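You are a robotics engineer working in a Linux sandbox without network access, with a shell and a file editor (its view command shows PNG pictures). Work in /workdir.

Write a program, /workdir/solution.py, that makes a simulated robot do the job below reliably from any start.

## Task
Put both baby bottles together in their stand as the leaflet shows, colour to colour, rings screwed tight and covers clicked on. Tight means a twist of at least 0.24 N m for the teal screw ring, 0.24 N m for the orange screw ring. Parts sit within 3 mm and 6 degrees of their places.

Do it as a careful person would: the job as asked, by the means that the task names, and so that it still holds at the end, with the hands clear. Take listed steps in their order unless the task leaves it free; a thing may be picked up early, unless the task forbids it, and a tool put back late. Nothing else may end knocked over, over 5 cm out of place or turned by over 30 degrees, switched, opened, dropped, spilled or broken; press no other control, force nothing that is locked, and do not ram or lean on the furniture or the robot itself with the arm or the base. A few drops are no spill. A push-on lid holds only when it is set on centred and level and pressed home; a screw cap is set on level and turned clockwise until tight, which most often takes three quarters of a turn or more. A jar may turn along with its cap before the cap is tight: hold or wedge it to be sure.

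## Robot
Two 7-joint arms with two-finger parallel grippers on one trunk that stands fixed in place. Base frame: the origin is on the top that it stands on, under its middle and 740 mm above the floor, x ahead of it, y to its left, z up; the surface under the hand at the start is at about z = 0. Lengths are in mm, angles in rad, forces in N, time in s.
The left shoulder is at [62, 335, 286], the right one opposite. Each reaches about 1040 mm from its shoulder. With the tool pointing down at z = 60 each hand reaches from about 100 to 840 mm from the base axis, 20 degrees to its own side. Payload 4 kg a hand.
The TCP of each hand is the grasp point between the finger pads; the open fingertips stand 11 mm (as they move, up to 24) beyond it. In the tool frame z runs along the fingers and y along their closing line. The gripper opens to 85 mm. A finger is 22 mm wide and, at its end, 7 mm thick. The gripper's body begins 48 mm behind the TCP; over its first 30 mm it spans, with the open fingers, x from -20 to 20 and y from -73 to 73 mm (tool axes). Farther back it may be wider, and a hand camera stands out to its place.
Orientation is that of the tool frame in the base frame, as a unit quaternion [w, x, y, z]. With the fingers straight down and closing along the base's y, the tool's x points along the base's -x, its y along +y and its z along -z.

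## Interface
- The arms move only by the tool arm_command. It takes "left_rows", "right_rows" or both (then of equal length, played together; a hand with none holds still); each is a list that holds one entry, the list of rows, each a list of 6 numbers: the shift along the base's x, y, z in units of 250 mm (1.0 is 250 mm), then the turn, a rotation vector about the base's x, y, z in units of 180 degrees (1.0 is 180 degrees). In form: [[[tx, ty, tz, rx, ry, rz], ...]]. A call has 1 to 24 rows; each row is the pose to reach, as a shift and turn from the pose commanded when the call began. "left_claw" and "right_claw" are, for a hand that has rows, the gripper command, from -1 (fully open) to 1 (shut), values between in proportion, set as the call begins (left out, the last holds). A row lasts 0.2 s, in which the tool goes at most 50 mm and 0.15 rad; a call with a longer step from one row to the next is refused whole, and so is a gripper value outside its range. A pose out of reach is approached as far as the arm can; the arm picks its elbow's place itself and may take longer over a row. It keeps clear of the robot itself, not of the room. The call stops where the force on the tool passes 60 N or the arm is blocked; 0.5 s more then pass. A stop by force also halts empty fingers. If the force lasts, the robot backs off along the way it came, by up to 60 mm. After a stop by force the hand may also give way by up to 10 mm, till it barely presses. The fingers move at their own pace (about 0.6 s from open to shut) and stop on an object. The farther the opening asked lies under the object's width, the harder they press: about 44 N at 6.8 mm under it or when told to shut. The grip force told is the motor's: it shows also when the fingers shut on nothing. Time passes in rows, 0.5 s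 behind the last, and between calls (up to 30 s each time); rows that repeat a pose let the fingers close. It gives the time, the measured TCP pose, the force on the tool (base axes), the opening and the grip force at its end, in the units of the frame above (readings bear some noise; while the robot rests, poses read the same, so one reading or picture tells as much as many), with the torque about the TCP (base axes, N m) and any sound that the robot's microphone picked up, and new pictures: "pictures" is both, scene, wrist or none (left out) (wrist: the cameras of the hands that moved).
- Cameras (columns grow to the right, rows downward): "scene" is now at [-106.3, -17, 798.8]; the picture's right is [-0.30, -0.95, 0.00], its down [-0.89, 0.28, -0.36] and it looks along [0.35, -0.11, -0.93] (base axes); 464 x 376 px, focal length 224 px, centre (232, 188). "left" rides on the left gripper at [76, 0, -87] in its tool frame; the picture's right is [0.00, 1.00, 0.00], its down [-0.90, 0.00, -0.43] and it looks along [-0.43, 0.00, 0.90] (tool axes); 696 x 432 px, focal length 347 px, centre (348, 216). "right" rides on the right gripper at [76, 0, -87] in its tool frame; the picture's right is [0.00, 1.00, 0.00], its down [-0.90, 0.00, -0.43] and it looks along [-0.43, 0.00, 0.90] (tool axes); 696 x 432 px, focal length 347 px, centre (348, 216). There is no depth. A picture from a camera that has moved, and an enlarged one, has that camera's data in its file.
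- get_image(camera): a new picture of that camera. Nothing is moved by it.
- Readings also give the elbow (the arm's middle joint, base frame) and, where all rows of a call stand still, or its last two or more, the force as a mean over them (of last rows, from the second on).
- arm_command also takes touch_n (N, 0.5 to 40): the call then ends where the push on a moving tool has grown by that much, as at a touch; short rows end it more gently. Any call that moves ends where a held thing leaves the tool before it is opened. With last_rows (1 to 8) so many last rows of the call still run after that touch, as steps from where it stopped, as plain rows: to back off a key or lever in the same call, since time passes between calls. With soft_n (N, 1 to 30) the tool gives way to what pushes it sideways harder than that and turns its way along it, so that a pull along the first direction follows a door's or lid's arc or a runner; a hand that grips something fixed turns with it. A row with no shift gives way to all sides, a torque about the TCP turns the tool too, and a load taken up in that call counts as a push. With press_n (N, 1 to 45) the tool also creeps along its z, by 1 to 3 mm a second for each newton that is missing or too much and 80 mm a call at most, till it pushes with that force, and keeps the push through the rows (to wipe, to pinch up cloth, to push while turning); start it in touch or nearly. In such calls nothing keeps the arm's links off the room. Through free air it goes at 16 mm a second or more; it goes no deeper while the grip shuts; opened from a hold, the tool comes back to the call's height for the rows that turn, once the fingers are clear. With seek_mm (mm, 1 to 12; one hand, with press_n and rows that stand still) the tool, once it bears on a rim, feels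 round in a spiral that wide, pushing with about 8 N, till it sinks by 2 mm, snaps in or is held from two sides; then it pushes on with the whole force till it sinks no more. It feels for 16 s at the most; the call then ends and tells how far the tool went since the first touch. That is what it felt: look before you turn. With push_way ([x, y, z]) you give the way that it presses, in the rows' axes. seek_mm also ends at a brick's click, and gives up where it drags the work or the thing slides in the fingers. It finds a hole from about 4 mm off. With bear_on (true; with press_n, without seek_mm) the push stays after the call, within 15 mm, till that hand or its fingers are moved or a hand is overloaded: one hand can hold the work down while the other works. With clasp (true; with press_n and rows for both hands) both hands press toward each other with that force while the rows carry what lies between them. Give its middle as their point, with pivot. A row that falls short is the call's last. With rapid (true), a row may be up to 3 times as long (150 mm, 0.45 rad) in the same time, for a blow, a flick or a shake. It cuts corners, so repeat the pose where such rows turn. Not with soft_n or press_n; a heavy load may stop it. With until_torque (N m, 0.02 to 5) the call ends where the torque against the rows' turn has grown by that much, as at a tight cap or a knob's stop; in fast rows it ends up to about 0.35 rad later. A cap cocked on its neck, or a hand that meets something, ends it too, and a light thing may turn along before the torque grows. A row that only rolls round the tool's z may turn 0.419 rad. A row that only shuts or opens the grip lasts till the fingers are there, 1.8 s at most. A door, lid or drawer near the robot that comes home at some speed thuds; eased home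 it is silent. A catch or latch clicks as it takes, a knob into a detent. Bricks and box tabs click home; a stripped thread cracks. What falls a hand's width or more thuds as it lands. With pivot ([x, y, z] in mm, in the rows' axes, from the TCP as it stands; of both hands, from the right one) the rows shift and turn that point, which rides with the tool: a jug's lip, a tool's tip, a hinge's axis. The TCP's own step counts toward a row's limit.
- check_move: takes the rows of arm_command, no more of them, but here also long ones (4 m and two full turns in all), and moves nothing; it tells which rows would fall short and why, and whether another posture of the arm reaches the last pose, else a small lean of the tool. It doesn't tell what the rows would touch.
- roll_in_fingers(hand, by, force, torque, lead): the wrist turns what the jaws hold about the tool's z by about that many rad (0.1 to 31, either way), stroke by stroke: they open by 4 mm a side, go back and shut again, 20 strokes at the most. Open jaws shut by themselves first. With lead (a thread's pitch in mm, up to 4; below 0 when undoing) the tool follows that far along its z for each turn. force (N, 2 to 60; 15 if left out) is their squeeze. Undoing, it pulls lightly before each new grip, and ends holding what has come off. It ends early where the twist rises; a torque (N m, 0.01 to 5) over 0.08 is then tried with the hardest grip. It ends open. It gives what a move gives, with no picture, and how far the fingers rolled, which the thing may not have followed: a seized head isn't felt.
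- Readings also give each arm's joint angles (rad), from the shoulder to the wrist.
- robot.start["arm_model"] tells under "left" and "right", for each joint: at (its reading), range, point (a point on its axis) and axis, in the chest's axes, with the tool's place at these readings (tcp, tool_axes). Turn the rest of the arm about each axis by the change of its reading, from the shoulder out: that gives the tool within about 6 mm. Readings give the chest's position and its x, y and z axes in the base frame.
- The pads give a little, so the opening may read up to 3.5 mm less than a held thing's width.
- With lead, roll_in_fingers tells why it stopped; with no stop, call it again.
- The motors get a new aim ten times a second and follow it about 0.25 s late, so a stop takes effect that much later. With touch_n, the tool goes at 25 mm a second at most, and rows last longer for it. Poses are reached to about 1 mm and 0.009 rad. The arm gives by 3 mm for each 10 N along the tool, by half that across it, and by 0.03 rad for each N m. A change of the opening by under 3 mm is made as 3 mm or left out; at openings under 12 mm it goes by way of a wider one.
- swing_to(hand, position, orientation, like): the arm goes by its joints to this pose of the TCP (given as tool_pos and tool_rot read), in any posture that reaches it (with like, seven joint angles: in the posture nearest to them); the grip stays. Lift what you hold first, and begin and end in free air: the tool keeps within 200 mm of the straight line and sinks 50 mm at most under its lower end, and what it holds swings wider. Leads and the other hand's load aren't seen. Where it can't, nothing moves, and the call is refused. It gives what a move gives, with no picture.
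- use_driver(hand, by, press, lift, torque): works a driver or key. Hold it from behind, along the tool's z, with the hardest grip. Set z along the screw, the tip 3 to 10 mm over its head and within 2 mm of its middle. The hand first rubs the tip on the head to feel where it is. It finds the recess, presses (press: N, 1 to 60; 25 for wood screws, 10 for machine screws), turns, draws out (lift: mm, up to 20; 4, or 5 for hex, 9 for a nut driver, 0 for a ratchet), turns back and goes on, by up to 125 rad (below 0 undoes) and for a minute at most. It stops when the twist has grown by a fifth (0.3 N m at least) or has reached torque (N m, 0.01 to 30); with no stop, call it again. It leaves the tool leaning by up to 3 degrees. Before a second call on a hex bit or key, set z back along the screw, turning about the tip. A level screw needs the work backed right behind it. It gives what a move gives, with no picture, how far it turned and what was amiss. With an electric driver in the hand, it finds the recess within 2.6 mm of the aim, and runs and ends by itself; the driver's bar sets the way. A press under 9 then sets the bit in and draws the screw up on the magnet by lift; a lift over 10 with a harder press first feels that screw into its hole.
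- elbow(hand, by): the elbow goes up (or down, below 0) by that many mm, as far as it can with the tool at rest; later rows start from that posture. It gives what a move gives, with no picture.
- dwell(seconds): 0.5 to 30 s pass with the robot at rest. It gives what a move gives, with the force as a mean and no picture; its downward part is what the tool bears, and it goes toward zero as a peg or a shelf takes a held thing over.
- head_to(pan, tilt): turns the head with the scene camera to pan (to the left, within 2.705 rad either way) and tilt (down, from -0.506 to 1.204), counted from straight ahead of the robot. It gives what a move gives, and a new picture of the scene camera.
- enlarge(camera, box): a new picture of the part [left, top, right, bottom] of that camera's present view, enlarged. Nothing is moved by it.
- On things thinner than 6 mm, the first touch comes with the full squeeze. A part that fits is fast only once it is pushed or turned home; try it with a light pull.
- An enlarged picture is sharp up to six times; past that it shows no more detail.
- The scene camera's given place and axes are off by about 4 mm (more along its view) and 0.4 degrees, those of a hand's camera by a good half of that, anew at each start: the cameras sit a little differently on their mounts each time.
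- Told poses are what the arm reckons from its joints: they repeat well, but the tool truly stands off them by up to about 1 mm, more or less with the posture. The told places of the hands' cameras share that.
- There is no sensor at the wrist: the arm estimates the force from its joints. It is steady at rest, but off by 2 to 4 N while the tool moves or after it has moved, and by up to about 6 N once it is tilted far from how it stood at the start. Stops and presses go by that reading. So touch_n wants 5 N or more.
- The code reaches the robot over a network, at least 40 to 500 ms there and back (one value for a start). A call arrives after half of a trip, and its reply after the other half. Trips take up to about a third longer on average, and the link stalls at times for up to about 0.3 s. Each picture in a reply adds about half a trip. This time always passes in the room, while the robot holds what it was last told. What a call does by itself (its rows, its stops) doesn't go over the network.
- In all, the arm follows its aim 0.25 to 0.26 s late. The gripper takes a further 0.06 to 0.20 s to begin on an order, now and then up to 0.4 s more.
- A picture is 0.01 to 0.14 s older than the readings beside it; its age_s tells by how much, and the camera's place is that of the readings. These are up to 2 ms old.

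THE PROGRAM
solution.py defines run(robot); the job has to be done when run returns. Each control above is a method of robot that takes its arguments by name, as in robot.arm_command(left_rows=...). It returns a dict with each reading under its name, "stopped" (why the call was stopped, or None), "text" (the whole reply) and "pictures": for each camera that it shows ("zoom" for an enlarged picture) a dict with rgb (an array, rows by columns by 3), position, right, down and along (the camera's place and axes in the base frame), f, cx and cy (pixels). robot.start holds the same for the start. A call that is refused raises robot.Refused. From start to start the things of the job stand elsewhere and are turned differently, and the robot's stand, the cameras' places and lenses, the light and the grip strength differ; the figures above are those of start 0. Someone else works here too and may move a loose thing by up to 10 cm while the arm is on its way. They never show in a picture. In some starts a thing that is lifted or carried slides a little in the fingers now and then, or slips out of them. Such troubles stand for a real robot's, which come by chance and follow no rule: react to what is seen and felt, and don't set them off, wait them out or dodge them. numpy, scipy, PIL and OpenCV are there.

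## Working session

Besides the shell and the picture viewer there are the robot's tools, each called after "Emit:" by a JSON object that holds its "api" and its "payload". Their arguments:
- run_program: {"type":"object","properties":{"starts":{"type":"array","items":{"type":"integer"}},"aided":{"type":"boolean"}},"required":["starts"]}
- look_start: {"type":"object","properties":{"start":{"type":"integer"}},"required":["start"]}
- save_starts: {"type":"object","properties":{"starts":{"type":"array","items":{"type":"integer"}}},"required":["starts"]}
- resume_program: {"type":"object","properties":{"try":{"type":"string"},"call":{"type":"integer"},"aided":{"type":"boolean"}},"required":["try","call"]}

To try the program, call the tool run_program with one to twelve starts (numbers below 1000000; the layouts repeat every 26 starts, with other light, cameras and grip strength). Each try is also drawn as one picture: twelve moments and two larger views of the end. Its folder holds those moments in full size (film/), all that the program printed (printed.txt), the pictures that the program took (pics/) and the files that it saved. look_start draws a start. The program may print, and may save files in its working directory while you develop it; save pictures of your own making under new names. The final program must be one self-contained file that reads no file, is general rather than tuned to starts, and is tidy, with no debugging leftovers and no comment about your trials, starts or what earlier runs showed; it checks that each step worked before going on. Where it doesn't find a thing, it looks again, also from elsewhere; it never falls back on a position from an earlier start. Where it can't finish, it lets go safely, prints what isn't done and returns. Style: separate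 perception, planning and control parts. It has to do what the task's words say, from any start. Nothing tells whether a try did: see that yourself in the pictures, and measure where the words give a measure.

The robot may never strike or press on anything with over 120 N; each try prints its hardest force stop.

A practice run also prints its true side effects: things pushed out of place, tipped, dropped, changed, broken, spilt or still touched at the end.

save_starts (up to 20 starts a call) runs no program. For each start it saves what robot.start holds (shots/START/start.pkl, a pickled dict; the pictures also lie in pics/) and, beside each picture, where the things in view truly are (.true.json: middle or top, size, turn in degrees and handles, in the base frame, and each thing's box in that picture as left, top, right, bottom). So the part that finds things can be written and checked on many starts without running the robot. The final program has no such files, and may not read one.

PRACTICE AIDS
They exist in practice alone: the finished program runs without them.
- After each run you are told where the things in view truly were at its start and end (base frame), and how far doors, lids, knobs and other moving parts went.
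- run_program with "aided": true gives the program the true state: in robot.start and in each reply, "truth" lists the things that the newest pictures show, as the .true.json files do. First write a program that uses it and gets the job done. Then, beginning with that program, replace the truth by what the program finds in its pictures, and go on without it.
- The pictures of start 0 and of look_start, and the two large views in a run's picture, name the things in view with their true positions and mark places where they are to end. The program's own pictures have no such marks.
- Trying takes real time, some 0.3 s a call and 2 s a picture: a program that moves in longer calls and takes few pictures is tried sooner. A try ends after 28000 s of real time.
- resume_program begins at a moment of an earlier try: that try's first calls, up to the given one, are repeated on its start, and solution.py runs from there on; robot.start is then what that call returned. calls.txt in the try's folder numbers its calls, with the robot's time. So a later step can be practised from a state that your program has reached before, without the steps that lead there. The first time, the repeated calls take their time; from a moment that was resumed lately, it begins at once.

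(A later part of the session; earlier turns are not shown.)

```bash
cd /workdir; cat src/d_planning.py
```

```text
# ======================================================================================================================
# Planning: arm model, clearance, paths and grasps
# ======================================================================================================================

DOWN = frame(ORIGIN, np.diag([-1.0, 1, -1]))  # the fingers straight down
SPINS = np.linspace(0, 2 * np.pi, 24, endpoint=False)
HOVER = 70  # how far the hand stands back to look at what it is about to reach for
SWEEP = 0.24  # how far a ring is turned in one stroke while the other hand holds the bottle


class ArmModel:
    """Kinematics of one arm, for many postures at once."""

    def __init__(self, model, chest):
        rot, shift, points, axes = np.eye(3), np.array(chest, float), [], []
        for at, point, axis in zip(model["at"], np.array(model["point"]), unit(model["axis"])):
            points.append(rot @ point + shift)
            axes.append(rot @ axis)
            back = rot_about(axis, -at)
            shift = shift + rot @ (point - back @ point)
            rot = rot @ back
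        self.points, self.axes = np.array(points), np.array(axes)
        self.tcp = rot @ model["tcp"] + shift
        self.tool = Rotation.from_matrix(rot @ np.array(model["tool_axes"]).T).as_matrix()
        self.low, self.high = np.array(model["range"]).T
        self.signs = np.sign(self.axes.sum(axis=1))
        self.shoulder = np.r_[self.points[0, :2], self.points[1, 2]]
        self.upper, self.fore, self.hand = np.diff(np.r_[self.points[[1, 3, 5], 2], self.tcp[2]])

    def forward(self, q):
        """The tool poses, and a point on each joint's axis with that axis."""
        q = np.atleast_2d(q)
        rot, shift = np.tile(np.eye(3), (len(q), 1, 1)), np.zeros((len(q), 3))
        points, axes = np.empty((len(q), 7, 3)), np.empty((len(q), 7, 3))
        for j in range(7):
            points[:, j] = rot @ self.points[j] + shift
            axes[:, j] = rot @ self.axes[j]
            rot = rot @ rot_about(self.axes[j], q[:, j])
            shift = points[:, j] - rot @ self.points[j]
        return frame(rot @ self.tcp + shift, rot @ self.tool), points, axes

    def follow(self, q, goal, rounds=4):
        """The postures next to q that reach the goals, and by how much they miss them."""
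        q = np.array(np.atleast_2d(q))
        for left in range(rounds, -1, -1):
            tool, points, axes = self.forward(q)
            twist = np.cross(tool[:, :3, :3], goal[..., :3, :3], axis=-2).sum(axis=-1) / 2
            miss = np.c_[goal[..., :3, 3] - tool[:, :3, 3], 300 * twist]
            if left:
                jac = np.concatenate([np.cross(axes, tool[:, None, :3, 3] - points), 300 * axes], axis=2)
                gram = jac.transpose(0, 2, 1) @ jac + 60 * np.eye(6)
                q += np.clip((jac @ np.linalg.solve(gram, miss[..., None]))[..., 0], -0.3, 0.3)
        return q, np.linalg.norm(miss, axis=1)

    def postures(self, goals, swivels=(0, -0.45, 0.45, -0.9, 0.9)):
        """Postures that reach the goals with the elbow swivelled out of its highest place; with each its goal's index."""
        line = goals[:, :3, 3] - self.hand * goals[:, :3, 2] - self.shoulder
        far = np.linalg.norm(line, axis=1)
        bend = np.arccos(np.clip((far**2 - self.upper**2 - self.fore**2) / (2 * self.upper * self.fore), -1, 1))
        near = np.flatnonzero((bend > 0.2) & (bend < self.high[3]))
        index, swivel, back, flip = (g.ravel() for g in np.meshgrid(near, swivels, (1, -1), (1, -1), indexing="ij"))
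        line, far, bend = line[index], far[index], bend[index]
        out = unit(line)
        up = unit(Z - out[:, 2:] * out)
        lift = np.arcsin(self.fore * np.sin(bend) / far)[:, None]
        side = np.cos(swivel)[:, None] * up + np.sin(swivel)[:, None] * np.cross(out, up)
        upper = np.cos(lift) * out + np.sin(lift) * side
        q1, q2 = np.arctan2(back * upper[:, 1], back * upper[:, 0]), back * np.arccos(np.clip(upper[:, 2], -1, 1))
        rot = rot_about(Z, q1) @ rot_about(Y, q2)
        fore = np.einsum("nji,nj->ni", rot, line - self.upper * upper)
        q3 = np.arctan2(fore[:, 1], fore[:, 0])
        m = (rot @ rot_about(Z, q3) @ rot_about(Y, bend)).transpose(0, 2, 1) @ goals[index, :3, :3] @ self.tool.T
        q5, q6 = np.arctan2(flip * m[:, 1, 2], flip * m[:, 0, 2]), flip * np.arccos(np.clip(m[:, 2, 2], -1, 1))
        q7 = np.arctan2(flip * m[:, 2, 1], -flip * m[:, 2, 0])
        q = np.c_[q1, q2, q3, bend, q5, q6, q7] * self.signs
        keep = (self.room(q) > 0.03) & (np.abs(q1) < 2.4) & (np.abs(q3) < 2.2)
        index = index[keep]
        q, miss = self.follow(q[keep], goals[index])
        return index[miss < 1], q[miss < 1]

    def room(self, q):
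        """The least angle that any joint has left to its end."""
        return np.minimum(q - self.low, self.high - q).min(axis=-1)

    def awkwardness(self, q):
        """Grows near the joints' ends and near postures in which a straight move needs fast joints."""
        def under(limit, value):
            return np.maximum(0, 1 - value / limit)
        return 3 * under(0.45, self.room(q)) + 2 * under(0.7, q[:, 3]) + 2 * under(0.45, np.abs(q[:, 5]))

    def balls(self, q, hand):
        """Centres and radii of balls that cover the upper arm (4), the forearm (5) and the given hand."""
        tool, points, _ = self.forward(q)
        shoulder, elbow, wrist = (points[:, j, None] for j in (1, 3, 5))
        upper = shoulder + np.array([0.3, 0.53, 0.77, 1])[:, None] * (elbow - shoulder)
        fore = elbow + np.linspace(0.2, 1, 5)[:, None] * (wrist - elbow)
        centres = np.concatenate([upper, fore, apply(tool, hand[:, :3])], axis=1)
        return centres, np.r_[56, 56, 56, 63, 54, 52, 50, 50, 55, hand[:, 3]]

    def pieces(self, q):
        """Convex pieces that cover the arm, from its column to the fingertips."""
        centres, radii = self.balls(q, np.array([(0, 0, -250, 48), (0, 0, -140, 60), (0, 0, -80, 80), (0, 0, 0, 55.0)]))
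        return sleeve(np.r_[[self.shoulder * (1, 1, 0), self.shoulder], centres[0]], np.r_[55, 55, radii])


class Solid:
    """A convex obstacle, with the gap that close work needs from it and the gap that a path should keep."""

    def __init__(self, points, radius=0.0, rot=np.eye(3), need=3.0, wish=35.0):
        self.normals = DIRECTIONS @ rot.T
        self.offsets = (points @ self.normals.T).max(axis=0) + radius
        self.centre = (points.min(axis=0) + points.max(axis=0)) / 2
        self.size = np.linalg.norm(points - self.centre, axis=1).max() + radius
        self.need, self.wish = need, wish

    @classmethod
    def rod(cls, start, end, radius, need):
        return cls(np.array([start, end], float), radius, along(start, np.subtract(end, start))[:3, :3], need, need + 20)

    def gaps(self, centres, radii):
        offset = centres - self.centre
        gaps = np.sqrt(np.einsum("nsi,nsi->ns", offset, offset)) - self.size - radii
        rows, columns = np.nonzero(gaps < self.wish + 10)
        gaps[rows, columns] = (centres[rows, columns] @ self.normals.T - self.offsets).max(axis=1) - radii[columns]
        return gaps.min(axis=1)


@dataclass
class Wall:
    """All that lies beyond a plane."""
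    normal: np.ndarray
    offset: float
    need: float
    wish: float

    def gaps(self, centres, radii):
        return (self.offset - centres @ self.normal - radii).min(axis=1)


MAST = [Solid(lathe((52, 0), (52, 35)), need=10, wish=30), Solid(box((-130, 72), (-30, 30), (35, 115)), need=12),
        Solid.rod((0, 0, 100), (-150, 0, 700), 28, 25), Solid.rod((-150, 0, 800), (-150, 0, 830), 110, 25)]


def hand_balls(width, load=None):
    """Balls that cover the hand, and points of the load, which is a thing whose pose is in the tool frame."""
    balls = gripper_pieces(width)
    if load:
        points = np.concatenate(load.pieces())[::8]
        balls.append(np.c_[points, np.zeros(len(points))])
    return np.concatenate(balls)


class Space:
    """The free space of one arm."""

    def __init__(self, arm, world, other, other_q, close=(), absent=()):
        """The hand may brush the things in close; those in absent are left out."""
        self.arm = arm
        self.solids = [Wall(-Z, 0, 0.3, 170 if world.missing() else 120)] + MAST
        self.solids += [Wall(normal, offset, 5, 25) for normal, offset, walled in world.edges if walled]
        for thing in world.things:
            if thing not in absent:
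                need = -2.5 if thing in close else 12 if thing.kind == "leaflet" else 3
                self.solids += [Solid(piece, rot=thing.pose[:3, :3], need=need) for piece in thing.pieces()]
        self.column = Solid.rod(arm.shoulder * (1, 1, 0), arm.shoulder, 55, 12)
        self.solids.append(Solid.rod(other.shoulder * (1, 1, 0), other.shoulder, 60, 15))
        tool, points, _ = (value[0] for value in other.forward(other_q))
        joints = [other.shoulder, points[3], points[5], backed(tool, 195)[:3, 3]]
        self.solids += [Solid.rod(a, b, radius, 15) for a, b, radius in zip(joints, joints[1:], (62, 56, 50))]
        *fingers, body = gripper_pieces(66)
        self.solids += [Solid(apply(tool, group[:, :3]), group[:, 3].max(), tool[:3, :3], 6, 20)
                        for group in fingers + list(body[:, None])]
        self.need = np.array([solid.need for solid in self.solids] + [self.column.need, 12])
        self.wish = np.array([solid.wish for solid in self.solids] + [self.column.wish, 30])

    def gaps(self, q, hand):
        """For each posture, the gaps to all obstacles and to the arm itself."""
        centres, radii = self.arm.balls(q, hand)
        own = np.linalg.norm(centres[:, :3, None] - centres[:, None, 9:], axis=3) - radii[:3, None] - radii[9:]
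        gaps = [solid.gaps(centres, radii) for solid in self.solids]
        return np.stack(gaps + [self.column.gaps(centres[:, 5:], radii[5:]), own.min(axis=(1, 2))], axis=1)

    def spare(self, q, hand):
        """The least gap beyond what is needed, the table aside, or below 0 where the arm meets something."""
        spare = self.gaps(q, hand) - self.need
        return np.where(spare[:, 0] < 0, spare[:, 0], spare[:, 1:].min(axis=1))

    def hand_fits(self, tools, hand):
        centres = apply(tools, hand[:, :3])
        return np.all([solid.gaps(centres, hand[:, 3]) > solid.need for solid in self.solids], axis=0)

    def track(self, q, starts, goals, hand):
        """Follows straight moves of the tool. Gives the last postures and a cost, which is infinite where it fails."""
        q, cost = q.copy(), np.zeros(len(q))
        shift = goals[:, :3, 3] - starts[:, :3, 3]
        steps = int(np.linalg.norm(shift, axis=1).max(initial=0) // 36) + 1
        for step in range(1, steps + 1):
            live = np.flatnonzero(np.isfinite(cost))
            after, miss = self.arm.follow(q[live], moved(goals[live], shift[live] * (step / steps - 1)), 3)
            smooth = (miss < 1.5) & (np.abs(after - q[live]).max(axis=1, initial=0) < 0.45)
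            cost[live] = np.maximum(cost[live], np.where(smooth, self.cost(after, hand), np.inf))
            q[live] = after
        return q, cost

    def cost(self, q, hand):
        spare = self.spare(q, hand)
        cost = self.arm.awkwardness(q) + 2 * np.maximum(0, 1 - spare / 15)
        return np.where((spare > 0) & (self.arm.room(q) > 0.07), cost, np.inf)

    def options(self, tools, hand, ways):
        """Postures at the tool poses from which each way, a list of (poses, hand), can be followed.

        Gives the index of the pose, the cost, and the postures at the end of each way."""
        fits = np.flatnonzero(self.hand_fits(tools, hand))
        index, q = self.arm.postures(tools[fits])
        index, ends = fits[index], []
        cost = self.cost(q, hand)
        for way in ways:
            starts, end = tools, q
            for goals, way_hand in way:
                keep = np.isfinite(cost)
                index, cost, q, end, ends = index[keep], cost[keep], q[keep], end[keep], [e[keep] for e in ends]
                end, way_cost = self.track(end, starts[index], goals[index], way_hand)
                cost, starts = np.maximum(cost, way_cost), goals
            ends.append(end)
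        keep = np.isfinite(cost)
        cost = cost + 0.3 * np.abs(q[:, 2])
        return index[keep], cost[keep], [end[keep] for end in ends]

    def path(self, start, goal, hand, rng):
        """Postures between which the joints can move in straight lines from start to goal, or None."""
        at_ends = self.gaps(np.array([start, goal]), hand).min(axis=0)
        for wish in (self.wish, (self.wish + self.need) / 2):
            limit = np.minimum(wish, at_ends - np.clip(0.25 * (at_ends - self.need), 1.5, None))

            def advance(a, b):
                """The farthest free posture on the line from a to b."""
                steps = np.linspace(a, b, int(np.abs(b - a) @ (40, 40, 30, 30, 18, 18, 6) / 1.5) + 2)
                blocked = np.flatnonzero((self.gaps(steps[1:], hand) < limit).any(axis=1))
                return steps[blocked[0]] if len(blocked) else b

            way = self.connect(start, goal, advance, rng)
            if way:
                return self.shorten(way, advance, rng)
        return None

    def connect(self, start, goal, advance, rng):
        """Grows a tree of postures from each end until the two meet."""
        if advance(start, goal) is goal:
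            return [start, goal]
        trees = [[start]], [[goal]]
        for attempt in range(250):
            own, other = trees[attempt % 2], trees[1 - attempt % 2]
            aim = start + rng.random() * (goal - start) + rng.normal(0, 0.3 + attempt / 200, 7)
            aim[1] *= rng.random()
            aim = np.clip(aim, self.arm.low + 0.15, self.arm.high - 0.15)
            branch = min(own, key=lambda b: np.abs(b[-1] - aim).sum())
            new = branch[-1] + 0.85 * (advance(branch[-1], aim) - branch[-1])
            if np.abs(new - branch[-1]).max() > 0.05:
                own.append(branch + [new])
                meet = min(other, key=lambda b: np.abs(b[-1] - new).sum())
                if advance(meet[-1], new) is new:
                    way = own[-1] + meet[::-1]
                    return way if own is trees[0] else way[::-1]
        return None

    def shorten(self, way, advance, rng):
        def free(a, b):
            return advance(a, b) is b
        for _ in range(12):
            for i in range(len(way) - 2, 0, -1):
                before, after = way[i - 1], way[i + 1]
                nearer = way[i] + (before + rng.random() * (after - before) - way[i]) * rng.uniform(0.2, 0.6, 7)
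                if free(before, after):
                    del way[i]
                elif free(before, nearer) and free(nearer, after):
                    way[i] = nearer
        return [q for a, b in zip(way, way[1:]) for q in self.split(a, b)]

    def split(self, a, b):
        """Cuts a joint move into swings in which the tool keeps near a straight line."""
< truncated lines 282-359 >
...ed]
        q = q[np.argmax(np.min(gaps + [np.full(len(q), 30)], axis=0))]
        q[6] = self.postures(side)[6]
        return q

    def effort(self, side, q):
        return 0.35 * np.abs(q - self.postures(side)).max(axis=-1)

    def lookouts(self, side, point, stand_off):
        """Postures in which a hand points at a place on the table, with their costs, the best first."""
        for lean in (0, 0.45, 0.9):
            tools = frame(point * (1, 1, 0)) @ turn(Z, SPINS) @ turn(Y, lean) @ DOWN @ frame(-stand_off * Z)
            _, cost, (q,) = self.free_space(side).options(tools, hand_balls(85), [[]])
            if len(q):
                return sorted(zip(cost + self.effort(side, q) + 3 * lean, q), key=lambda option: option[0])
        return []

    def lookout(self, point):
        """An arm and a posture in which its camera has a place on the table well in view, or None."""
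        found = [(cost, side, q) for side in self.arms for cost, q in self.lookouts(side, point, 250)[:1]]
        return min(found, key=lambda option: option[0])[1:] if found else None

    def roll_overs(self, side):
        """Crisp things, each with postures in which the hand points at it and which differ by a roll of the wrist."""
        found, space = [], self.free_space(side)
        for thing in self.world.all("ring") + self.world.all("teat"):
            for cost, q in self.lookouts(side, thing.middle(), 145)[:1]:
                rolled = np.c_[np.tile(q[:6], (21, 1)), np.linspace(2, -2, 21) * (1 if q[6] > 0 else -1)]
                if space.spare(rolled, hand_balls(85)).min() > 12:
                    found.append((cost + 100 * (thing.kind != "ring"), thing, rolled[::10]))
        return [option[1:] for option in sorted(found, key=lambda option: option[0])]

    def ways_to_grip(self, part):
        """Groups of grasps from which the part can be mounted; within a group they differ by a spin about its axis."""
        fit = FITTINGS[part.kind]
        for rank, lean in enumerate(fit.leans):
            tools = np.array([pinch(fit.grip_at, fit.width, lean, spin, fit.depth) for spin in SPINS])
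            level = np.abs((part.pose @ tools)[:, 2, 1])
            yield lean, tools, np.linalg.inv(tools[0]), 0.45 * rank + 6 * level, fit.width + 20, fit.squeeze

    def ways_to_fetch(self, part):
        """Grasps of a lying vent by its tube, which the closing fingers swing into line. They are only good for moving
        it over the table."""
        if part.kind == "vent" and tilt_of(part.pose) > 1:
            skews = np.linspace(-1, 1, 15)
            for lean, spin in [(0, 0), (0.5, 0)] + [(lean, np.pi) for lean in (0, 0.5, 0.8, 1.0, 1.12)]:
                tools = self.astride(part, 40, 2, 7, lean, spin + skews)
                hold = np.linalg.inv(part.pose @ tools[len(skews) // 2]) @ part.pose
                yield (lean, spin), tools, hold, 1 + lean + 4 * np.abs(skews), 48, 2

    def astride(self, part, out, height, width, lean, skews):
        """Tool poses in a lying vent's frame, at a distance out from its tip and skewed to it about the vertical."""
        heading = np.arctan2(part.pose[1, 2], part.pose[0, 2])
        place = apply(part.pose, out * Z[None])[0] * (1, 1, 0)
        return np.linalg.inv(part.pose) @ frame(place) @ [pinch(height, width, lean, heading + skew) for skew in skews]

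    def shove(self, part):
        """For a lying vent that no grasp reaches: a move of the open hand that rolls its head round its tip, or None."""
        skews = np.array([-0.8, -0.6, -0.4, 0.4, 0.6, 0.8])
        ways = [(("shove", lean), self.astride(part, 92, 10, 38, lean, skews), None, lean + np.abs(skews), 58, 58)
                for lean in (0.8, 1.0, 1.12) if part.kind == "vent" and tilt_of(part.pose) > 1]
        grasps = [grasp for side in self.arms for group in self.picks(side, part, ways) for grasp in group]
        for grasp in sorted(grasps, key=lambda grasp: grasp.cost):
            tool, head = part.pose @ grasp.tool, 92 * part.pose[:3, 2] * (1, 1, 0)
            shift = rot_about(Z, 0.8 * skews[grasp.key[3]]) @ head - head
            grasp.shove = shift + 9 * np.sign(shift @ tool[:3, 1]) * tool[:3, 1]
            if self.free_space(grasp.side, absent=[part]).hand_fits(moved(tool, grasp.shove)[None], hand_balls(58))[0]:
                return grasp
        return None

    def picks(self, side, part, ways, count=40):
        """For each group of grasps, those that the arm can reach and lift from, the best first."""
        space = self.free_space(side, close=[part] + self.world.mounted(part.well or ""))
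        for name, tools, hold, costs, opening, squeeze in ways:
            world_tools, hand = part.pose @ tools, hand_balls(opening)
            for lift in (max(110, 50 + FITTINGS[part.kind].entry), 60)[:1 if part.well else 2]:
                index, cost, (hover, lifted) = space.options(
                    world_tools, hand, [[(backed(world_tools, HOVER), hand)], [(moved(world_tools, lift * Z), hand)]])
                if len(index):
                    break
            cost = cost + costs[index] + self.effort(side, hover)
            grasps = [Grasp(side, tools[index[i]], hold, opening, squeeze, hover[i], lifted[i], lift, cost[i],
                            (part, side, name, index[i])) for i in np.argsort(cost)]
            grasps = [grasp for grasp in grasps if grasp.key not in self.failed][:count]
            if grasps:
                yield grasps

    def places(self, side, part, hold, goal, entry, well=None):
        """Ways to set a held part down at the goal, turned at will about the vertical.

        Gives the tool poses, their costs and the postures from which the hand looks before it goes down."""
        space = self.free_space(side, close=self.world.mounted(well or ""), absent=[part])
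        width = FITTINGS[part.kind].width
        hand, loaded = hand_balls(width + 14), hand_balls(width, Thing(part.kind, hold))
        tools = frame(goal[:3, 3]) @ turn(Z, SPINS) @ frame(ORIGIN, goal[:3, :3]) @ np.linalg.inv(hold)
        above = moved(tools, (entry + 12) * Z)
        index, cost, (look,) = space.options(tools, hand, [[(above, hand), (backed(above, HOVER), loaded)]])
        return tools[index], cost, look

    def mountings(self, side, part, hold, well):
        seat = self.world.seat(part.kind, well)
        goal = release_pose(seat, part.kind, hold)
        return self.places(side, part, hold, goal, FITTINGS[part.kind].entry - distance(goal, seat), well)

    def direct(self, part, well):
        """The best grasp with which one arm can both take the part and mount it, or None."""
        best = None
        for side in self.arms:
            idle = 0.8 * (np.abs(self.postures(side) - self.rest(side)).max() < 0.2)
            ways = (way for way in self.ways_to_grip(part) if not best or way[3].min() + idle < best.cost - 1)
            for grasps in self.picks(side, part, ways):
                _, costs, looks = self.mountings(side, part, grasps[0].hold, well)
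                for grasp in grasps if len(costs) else ():
                    grasp.cost += idle + (costs + 0.35 * np.abs(looks - grasp.lifted).max(axis=1)).min()
                    best = grasp if not best or grasp.cost < best.cost else best
        return best

    def free_spots(self, part, side):
        """Clear places on the table for the part, the handiest first."""
        spots = np.array([(x, y, 0.0) for x in range(120, 800, 30) for y in range(-600, 601, 30)])
        solids = self.free_space(side, absent=[part]).solids[1:]
        clear = np.min([solid.gaps(spots[:, None] + 20 * Z, np.zeros(1)) for solid in solids]
                       + [offset - spots @ normal - 40 for normal, offset, _ in self.world.edges], axis=0)
        reach = np.array([np.linalg.norm((spots - arm.shoulder)[:, :2], axis=1) for arm in self.arms.values()])
        cost = np.abs(reach - 430).max(axis=0) / 100 + np.maximum(0, 110 - clear) / 15 + self.rng.random(len(spots))
        return spots[clear > 60][np.argsort(cost[clear > 60])]

    def set_down(self, side, part, hold, well=None):
        """A place on the table for a held part; with a well, one from which it can be mounted there.

        Gives the tool pose and the posture above it, or None."""
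        for lying in lays(part.kind, hold):
            middle = replace(part, pose=lying).middle() * (1, 1, 0)
            for spot in self.free_spots(part, side)[:8]:
                goal = moved(lying, spot - middle)
                pivot = frame(np.linalg.inv(goal)[:3] @ np.r_[spot, 1])
                tools, costs, looks = self.places(side, part, hold @ pivot, goal @ pivot, 30)
                for i in np.argsort(costs + self.effort(side, looks))[:12:4]:
                    before, part.pose = part.pose, tools[i] @ hold
                    good = not well or self.direct(part, well)
                    part.pose = before
                    if good:
                        return tools[i], looks[i]
        return None

    def relay(self, part, well):
        """A grasp with which the part can be moved to a handier place, or None."""
        ways = list(self.ways_to_grip(part)) + list(self.ways_to_fetch(part))
        grasps = [group[0] for side in self.arms for group in self.picks(side, part, ways)]
        for grasp in sorted(grasps, key=lambda g: g.cost)[:4]:
            if self.set_down(grasp.side, part, grasp.hold, well):
                return grasp
        return self.shove(part)

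    def slide(self, thing, shift):
        """A grasp with which an upright thing is slid over the table by the shift, or None."""
        ways = list(self.ways_to_grip(thing))
        for grasp in sorted((group[0] for side in self.arms for group in self.picks(side, thing, ways)), key=lambda g: g.cost):
            space, tool = self.free_space(grasp.side, absent=[thing]), (thing.pose @ grasp.tool)[None]
            hand = hand_balls(grasp.opening, Thing(thing.kind, np.linalg.inv(moved(tool[0], -Z)) @ thing.pose))
            if len(space.options(tool, hand, [[(moved(tool, shift), hand), (backed(moved(tool, shift), HOVER), hand)]])[0]):
                return replace(grasp, shove=shift + 0.5 * Z)
        return None

    def make_room(self, part, well):
        """A neighbour that keeps the hands from a part, with a grasp that slides it aside a little; or None."""
        def takeable():
            return self.direct(part, well) or self.relay(part, well)

        others = [thing for thing in self.world.things if thing is not part and thing.kind in FITTINGS
                  and not thing.well and thing.home is None and tilt_of(thing.pose) < 0.1]
        for thing in sorted(others, key=lambda thing: distance(thing.pose, part.pose))[:3]:
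            home, shifts = thing.pose, circle(40, 0, count=8)
            thing.pose = moved(home, 2000 * Z)
            grasp = takeable()
            if grasp:
                way = (part.pose @ grasp.tool)[:3, 2]
                off_line = np.abs(np.cross(home[:3, 3] + shifts - part.middle(), way)[:, 2])
            for shift in shifts[np.argsort(-off_line)[:5]] if grasp else ():
                thing.pose = moved(home, shift)
                good, thing.pose = takeable(), home
                slide = good and self.slide(thing, shift)
                if slide:
                    return slide, thing
            thing.pose = home
        return None

    def from_above(self, thing, height, width, opening):
        """For each arm, the postures that bring the fingertips straight down to a height on a mounted thing.

        Gives the side, the tool pose and the posture above it, the best first."""
        tools = frame(thing.pose[:3, 3]) @ np.array([pinch(height, width, 0, spin) for spin in SPINS])
        hand, found = hand_balls(opening), []
        for side in self.arms:
            space = self.free_space(side, close=self.world.mounted(thing.well))
            index, cost, (above,) = space.options(tools, hand, [[(moved(tools, 50 * Z), hand)]])
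            found += zip(cost + self.effort(side, above), [side] * len(index), tools[index], above)
        return [option[1:] for option in sorted(found, key=lambda option: option[0])]

    def free_roll(self, side, q, well):
        """How far the wrist can roll from q, against the clock and with it, as seen from above."""
        arm, angles = self.arms[side], np.arange(0, 5.6, 0.1)
        space = self.free_space(side, close=self.world.mounted(well))
        clockwise = -np.sign(arm.forward(q)[2][0, 6, 2])
        free = []
        for way in (-clockwise, clockwise):
            rolled = q + np.outer(way * angles, np.eye(7)[6])
            good = (space.spare(rolled, hand_balls(64)) > 0) & (np.abs(rolled[:, 6]) < max(2.65, abs(q[6]) + 0.01))
            free.append(angles[max(0, np.argmin(np.r_[good, False]) - 1)])
        return free

    def reaches(self, side, space, thing, leans, tools, sweep):
        """Ways in to grasps of a mounted thing, from which the hand can also turn it clockwise by the sweep."""
        centre, hand = frame(thing.pose[:3, 3]), hand_balls(70)
        tools = centre @ (turn(Z, SPINS) @ tools[:, None]).reshape(-1, 4, 4)
        near = backed(tools, 62)
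        far, swept = moved(near, 50 * Z), centre @ turn(Z, -sweep) @ np.linalg.inv(centre) @ tools
        index, cost, (there, _, outside) = space.options(tools, hand, [[], [(swept, hand)], [(near, hand), (far, hand)]])
        cost = cost + self.effort(side, outside) + 1.5 * np.abs(np.repeat(leans, len(SPINS)) - leans[0])[index]
        return [Reach(side, [far[i], near[i], tools[i]], *rest) for i, *rest in zip(index, outside, there, cost)]

    def twisting(self, bottle, ring):
        """Ways for one hand to hold a mounted bottle from the side, and for the other to twist its ring; or None."""
        fit, stack = FITTINGS["ring"], self.world.mounted(ring.well)
        flat, steep = (1.5, 1.3, 1.1, 0.9, -1.1, -0.9), (0, 0.4, -0.4, 0.8, 1.2)
        on_bottle = frame(56 * Z) @ turn(Y, flat) @ DOWN @ frame(-6 * Z)
        on_ring = np.array([pinch(fit.grip_at, fit.width, lean) for lean in steep])
        holds = [hold for side in self.arms
                 for hold in self.reaches(side, self.free_space(side, close=[bottle]), bottle, flat, on_bottle, 0)]
        pairs, tried = [], []
        for hold in sorted(holds, key=lambda hold: hold.cost + self.rng.random()):
            if not any(hold.side == other.side and np.allclose(hold.poses[0], other.poses[0]) for other in tried):
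                tried.append(hold)
                side = self.other(hold.side)
                twists = self.reaches(side, self.space(side, hold.there, close=stack), ring, steep, on_ring, SWEEP)
                pairs += [(hold, twist) for twist in twists]
            if pairs and len(tried) >= 4:
                break
        return min(pairs, key=lambda pair: pair[0].cost + pair[1].cost, default=None)
```

```bash
cd /workdir; sed -n 280,362p src/d_planning.py; cat src/e_control.py
```

```text
    def split(self, a, b):
        """Cuts a joint move into swings in which the tool keeps near a straight line."""
        places = self.arm.forward(np.linspace(a, b, 13))[0][:, :3, 3]
        stray = np.linalg.norm(places - np.linspace(places[0], places[-1], 13), axis=1).max()
        if stray < 130 and places[:, 2].min() > places[[0, -1], 2].min() - 25:
            return [b]
        return self.split(a, (a + b) / 2) + self.split((a + b) / 2, b)


@dataclass
class Grasp:
    side: str
    tool: np.ndarray  # the tool's pose in the part's frame, as the part lies
    hold: np.ndarray  # the part's pose in the tool frame, once it is held
    opening: float
    squeeze: float
    posture: np.ndarray = None  # at the hover pose
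    lifted: np.ndarray = None  # the posture after the lift
    lift: float = 0.0
    cost: float = 0.0
    key: tuple = ()
    shove: np.ndarray = None  # a shift over the table that takes the place of the lift


@dataclass
class Reach:
    side: str
    poses: list  # of the tool, from outside to the grasp
    outside: np.ndarray  # the posture at the first pose
    there: np.ndarray  # and at the last
    cost: float


def pinch(height, width, lean, spin=0.0, depth=5):
    """The tool's pose in a part's frame, with the lowest point of the pads at the given height."""
    corner = (11 - depth) * np.clip(-lean / 0.45, -1, 1)
    drop = depth * np.cos(lean) + (11 - abs(corner)) * abs(np.sin(lean))
    return frame((height + drop) * Z) @ turn(Z, spin) @ turn(Y, lean) @ DOWN @ frame([-corner, 0, depth - finger_tip(width)])


def release_pose(seat, kind, hold):
    """Where a held part is let go: on its seat, but for a vent as far above it as keeps the fingers off the rim."""
    tips = apply(seat @ np.linalg.inv(hold), box((-11, 11), (0,), (finger_tip(FITTINGS[kind].width),)))
    return moved(seat, max(0, RIM + 1.5 - tips[:, 2].min()) * Z) if kind == "vent" else seat


def lays(kind, hold):
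    """The poses at the origin in which a part so held can be laid on the table, the best first."""
    leans = np.linspace(-1.3, 1.3, 131)
    poses = turn(Y, leans) @ DOWN @ hold
    misses = [np.abs(np.arccos(np.clip(poses[:, 2, 2], -1, 1)) - rest) + 0.03 * np.abs(leans) for rest in RESTS[kind]]
    return [resting(kind, poses[np.argmin(miss)]) for miss in misses if miss.min() < 0.15]


class Planner:
    """Chooses hands, grasps and postures. It moves nothing."""

    def __init__(self, arms, world, postures):
        self.arms, self.world, self.postures = arms, world, postures
        self.rng = np.random.default_rng(1)
        self.failed = set()  # keys of grasps that the robot could not carry out

    def other(self, side):
        return next(name for name in self.arms if name != side)

    def space(self, side, other_q=None, **kinds):
        other = self.other(side)
        other_q = self.postures(other) if other_q is None else other_q
        return Space(self.arms[side], self.world, self.arms[other], other_q, **kinds)

    def free_space(self, side, **kinds):
        """The space of an arm while the other one rests."""
        return self.space(side, self.rest(self.other(side)), **kinds)

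    def rest(self, side):
        """A raised posture that is out of the other arm's way and out of the head camera's view."""
        arm = self.arms[side]
        q = np.array([[swing, 0.05, 0, 0.9, 0, 0.5, 0] for swing in (0, 0.3, -0.3, 0.6, -0.6)]) * arm.signs
        centres, radii = arm.balls(q, hand_balls(85))
        gaps = [Wall(normal, offset, 0, 0).gaps(centres[:, 4:], radii[4:]) for normal, offset, walled in self.world.edges if walled]
        q = q[np.argmax(np.min(gaps + [np.full(len(q), 30)], axis=0))]
        q[6] = self.postures(side)[6]
        return q
# ======================================================================================================================
# Control
# ======================================================================================================================


class Trouble(Exception):
    """A step did not work out. The job looks again and goes on from what it sees."""


class Refusal(Trouble):
    """The robot did not take a call on, and nothing has moved."""


class Link:
    """The robot's controls, with its latest readings and what its microphone picked up."""

    def __init__(self, robot):
        self.robot, self.readings, self.heard = robot, dict(robot.start), []

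    def call(self, control, **arguments):
        try:
            reply = getattr(self.robot, control)(**arguments)
        except self.robot.Refused as refusal:
            raise Refusal(f"{control} was refused: {refusal}") from refusal
        self.readings.update(reply)
        self.heard += [str(reply["heard"])] if reply.get("heard") else []
        return reply

    def picture(self, camera, window=None):
        if window is None:
            return self.call("get_image", camera=camera)["pictures"][camera]
        return self.call("enlarge", camera=camera, box=[int(edge) for edge in window])["pictures"]["zoom"]


class Hand:
    """Moves one arm and its fingers."""

    def __init__(self, link, side, arm):
        self.link, self.side, self.arm = link, side, arm
        self.load = None  # the thing in the fingers
        self.hold = None  # its pose in the tool frame

    def reading(self, name):
        return np.array(self.link.readings[f"{self.side}_{name}"], float)

    @property
    def pose(self):
        return frame(self.reading("tool_pos"), Rotation.from_quat(np.roll(self.reading("tool_rot"), -1)).as_matrix())

    @property
    def joints(self):
        return self.reading("joint angles")

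    @property
    def width(self):
        return float(self.reading("width"))

    @property
    def grips(self):
        return self.reading("grip_force") > 1.5 and self.width > 3

    def balls(self):
        return hand_balls(self.width, self.load and Thing(self.load.kind, self.hold))

    def command(self, shifts, turns, **options):
        """Plays rows of shifts and rotation vectors. Gives why they were stopped, or None."""
        rows = np.c_[np.asarray(shifts) / 250, np.asarray(turns) / np.pi].tolist()
        reply = self.link.call("arm_command", **{f"{self.side}_rows": [rows]}, **options)
        return reply["stopped"] if "touch_n" in options else self.checked(reply)

    def checked(self, reply):
        stopped = reply["stopped"]
        if stopped and self.load and "left the tool" in stopped:
            raise Trouble(f"the {self.load} slipped out of the {self.side} hand")
        return stopped

    def glide(self, goal, step=30, touch=None):
        """Moves the tool in a straight line. With touch it ends early at that force, and says whether it did."""
        shift = goal[:3, 3] - self.pose[:3, 3]
        twist = Rotation.from_matrix(goal[:3, :3] @ self.pose[:3, :3].T).as_rotvec()
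        count = int(max(np.linalg.norm(shift) / step, np.linalg.norm(twist) / 0.14)) + 1
        share = np.minimum(np.arange(1, min(count, 23) + 2) / count, 1)[:, None]
        stopped = self.command(share * shift, share * twist, **({"touch_n": touch} if touch else {}))
        if stopped and touch and "as much as was asked" in stopped:
            return True
        if stopped and "left the tool" not in stopped:
            raise Trouble(stopped)
        if stopped or count > 23:
            return self.glide(goal, step, touch)
        if distance(self.pose, goal) > 5:
            raise Trouble(f"the {self.side} hand fell short by {distance(self.pose, goal):.0f} mm")
        return False

    def settle(self, goal):
        """Moves to a pose and takes out what is left of the error."""
        for _ in range(2):
            if distance(self.pose, goal) > 0.5 or np.abs(self.pose - goal)[:3, :3].max() > 0.01:
                self.glide(goal)

    def swing(self, q, halvings=4):
        """Goes to a posture by the joints. A swing that is refused is made in two."""
        goal = self.arm.forward(q)[0][0]
        orientation = np.roll(Rotation.from_matrix(goal[:3, :3]).as_quat(), 1)
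        try:
            stopped = self.checked(self.link.call("swing_to", hand=self.side, position=goal[:3, 3].tolist(),
                                                  orientation=orientation.tolist(), like=q.tolist()))
        except Refusal:
            if not halvings:
                raise
            self.swing((self.joints + q) / 2, halvings - 1)
            return self.swing(q, halvings - 1)
        if stopped or distance(self.pose, goal) > 15:
            raise Trouble(stopped or f"the {self.side} arm did not arrive")

    def grip(self, opening):
        """Drives the fingers to an opening, and waits until they stand."""
        for _ in range(3):
            before = self.width
            self.command(np.zeros((3, 3)), np.zeros((3, 3)), **{f"{self.side}_claw": float(1 - opening / 42.5)})
            if abs(self.width - opening) < 0.5 or abs(self.width - before) < 0.4:
                break

    def press(self, force, rows=5):
        return self.command(np.zeros((rows, 3)), np.zeros((rows, 3)), press_n=force)

    def screw(self, angle, force, centre):
        """Turns the tool clockwise about the vertical through centre while it presses down."""
        count = int(angle / 0.14) + 1
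        share = np.arange(1, count + 1)[:, None] / count
        drift = np.clip((centre - self.pose[:3, 3]) * (1, 1, 0), -2, 2)
        return self.command(np.minimum(3 * share, 1) * drift, -share * angle * Z, press_n=force)

    def twist(self, angle, centre):
        """Turns the tool clockwise by a small angle about the vertical through centre."""
        return self.command([ORIGIN], [-angle * Z], pivot=((centre - self.pose[:3, 3]) * (1, 1, 0)).tolist())

    def torque(self, count):
        """The mean of some readings at rest of the clockwise torque on the tool, as seen from above."""
        return -np.mean([self.link.call("dwell", seconds=0.5)[f"{self.side}_torque"][2] for _ in range(count)])

    def ease_off(self, force):
        """Rises after a press, which leaves the arm's aim below the tool."""
        self.command([(6 + 0.8 * force) * Z] * 2, np.zeros((2, 3)))
```

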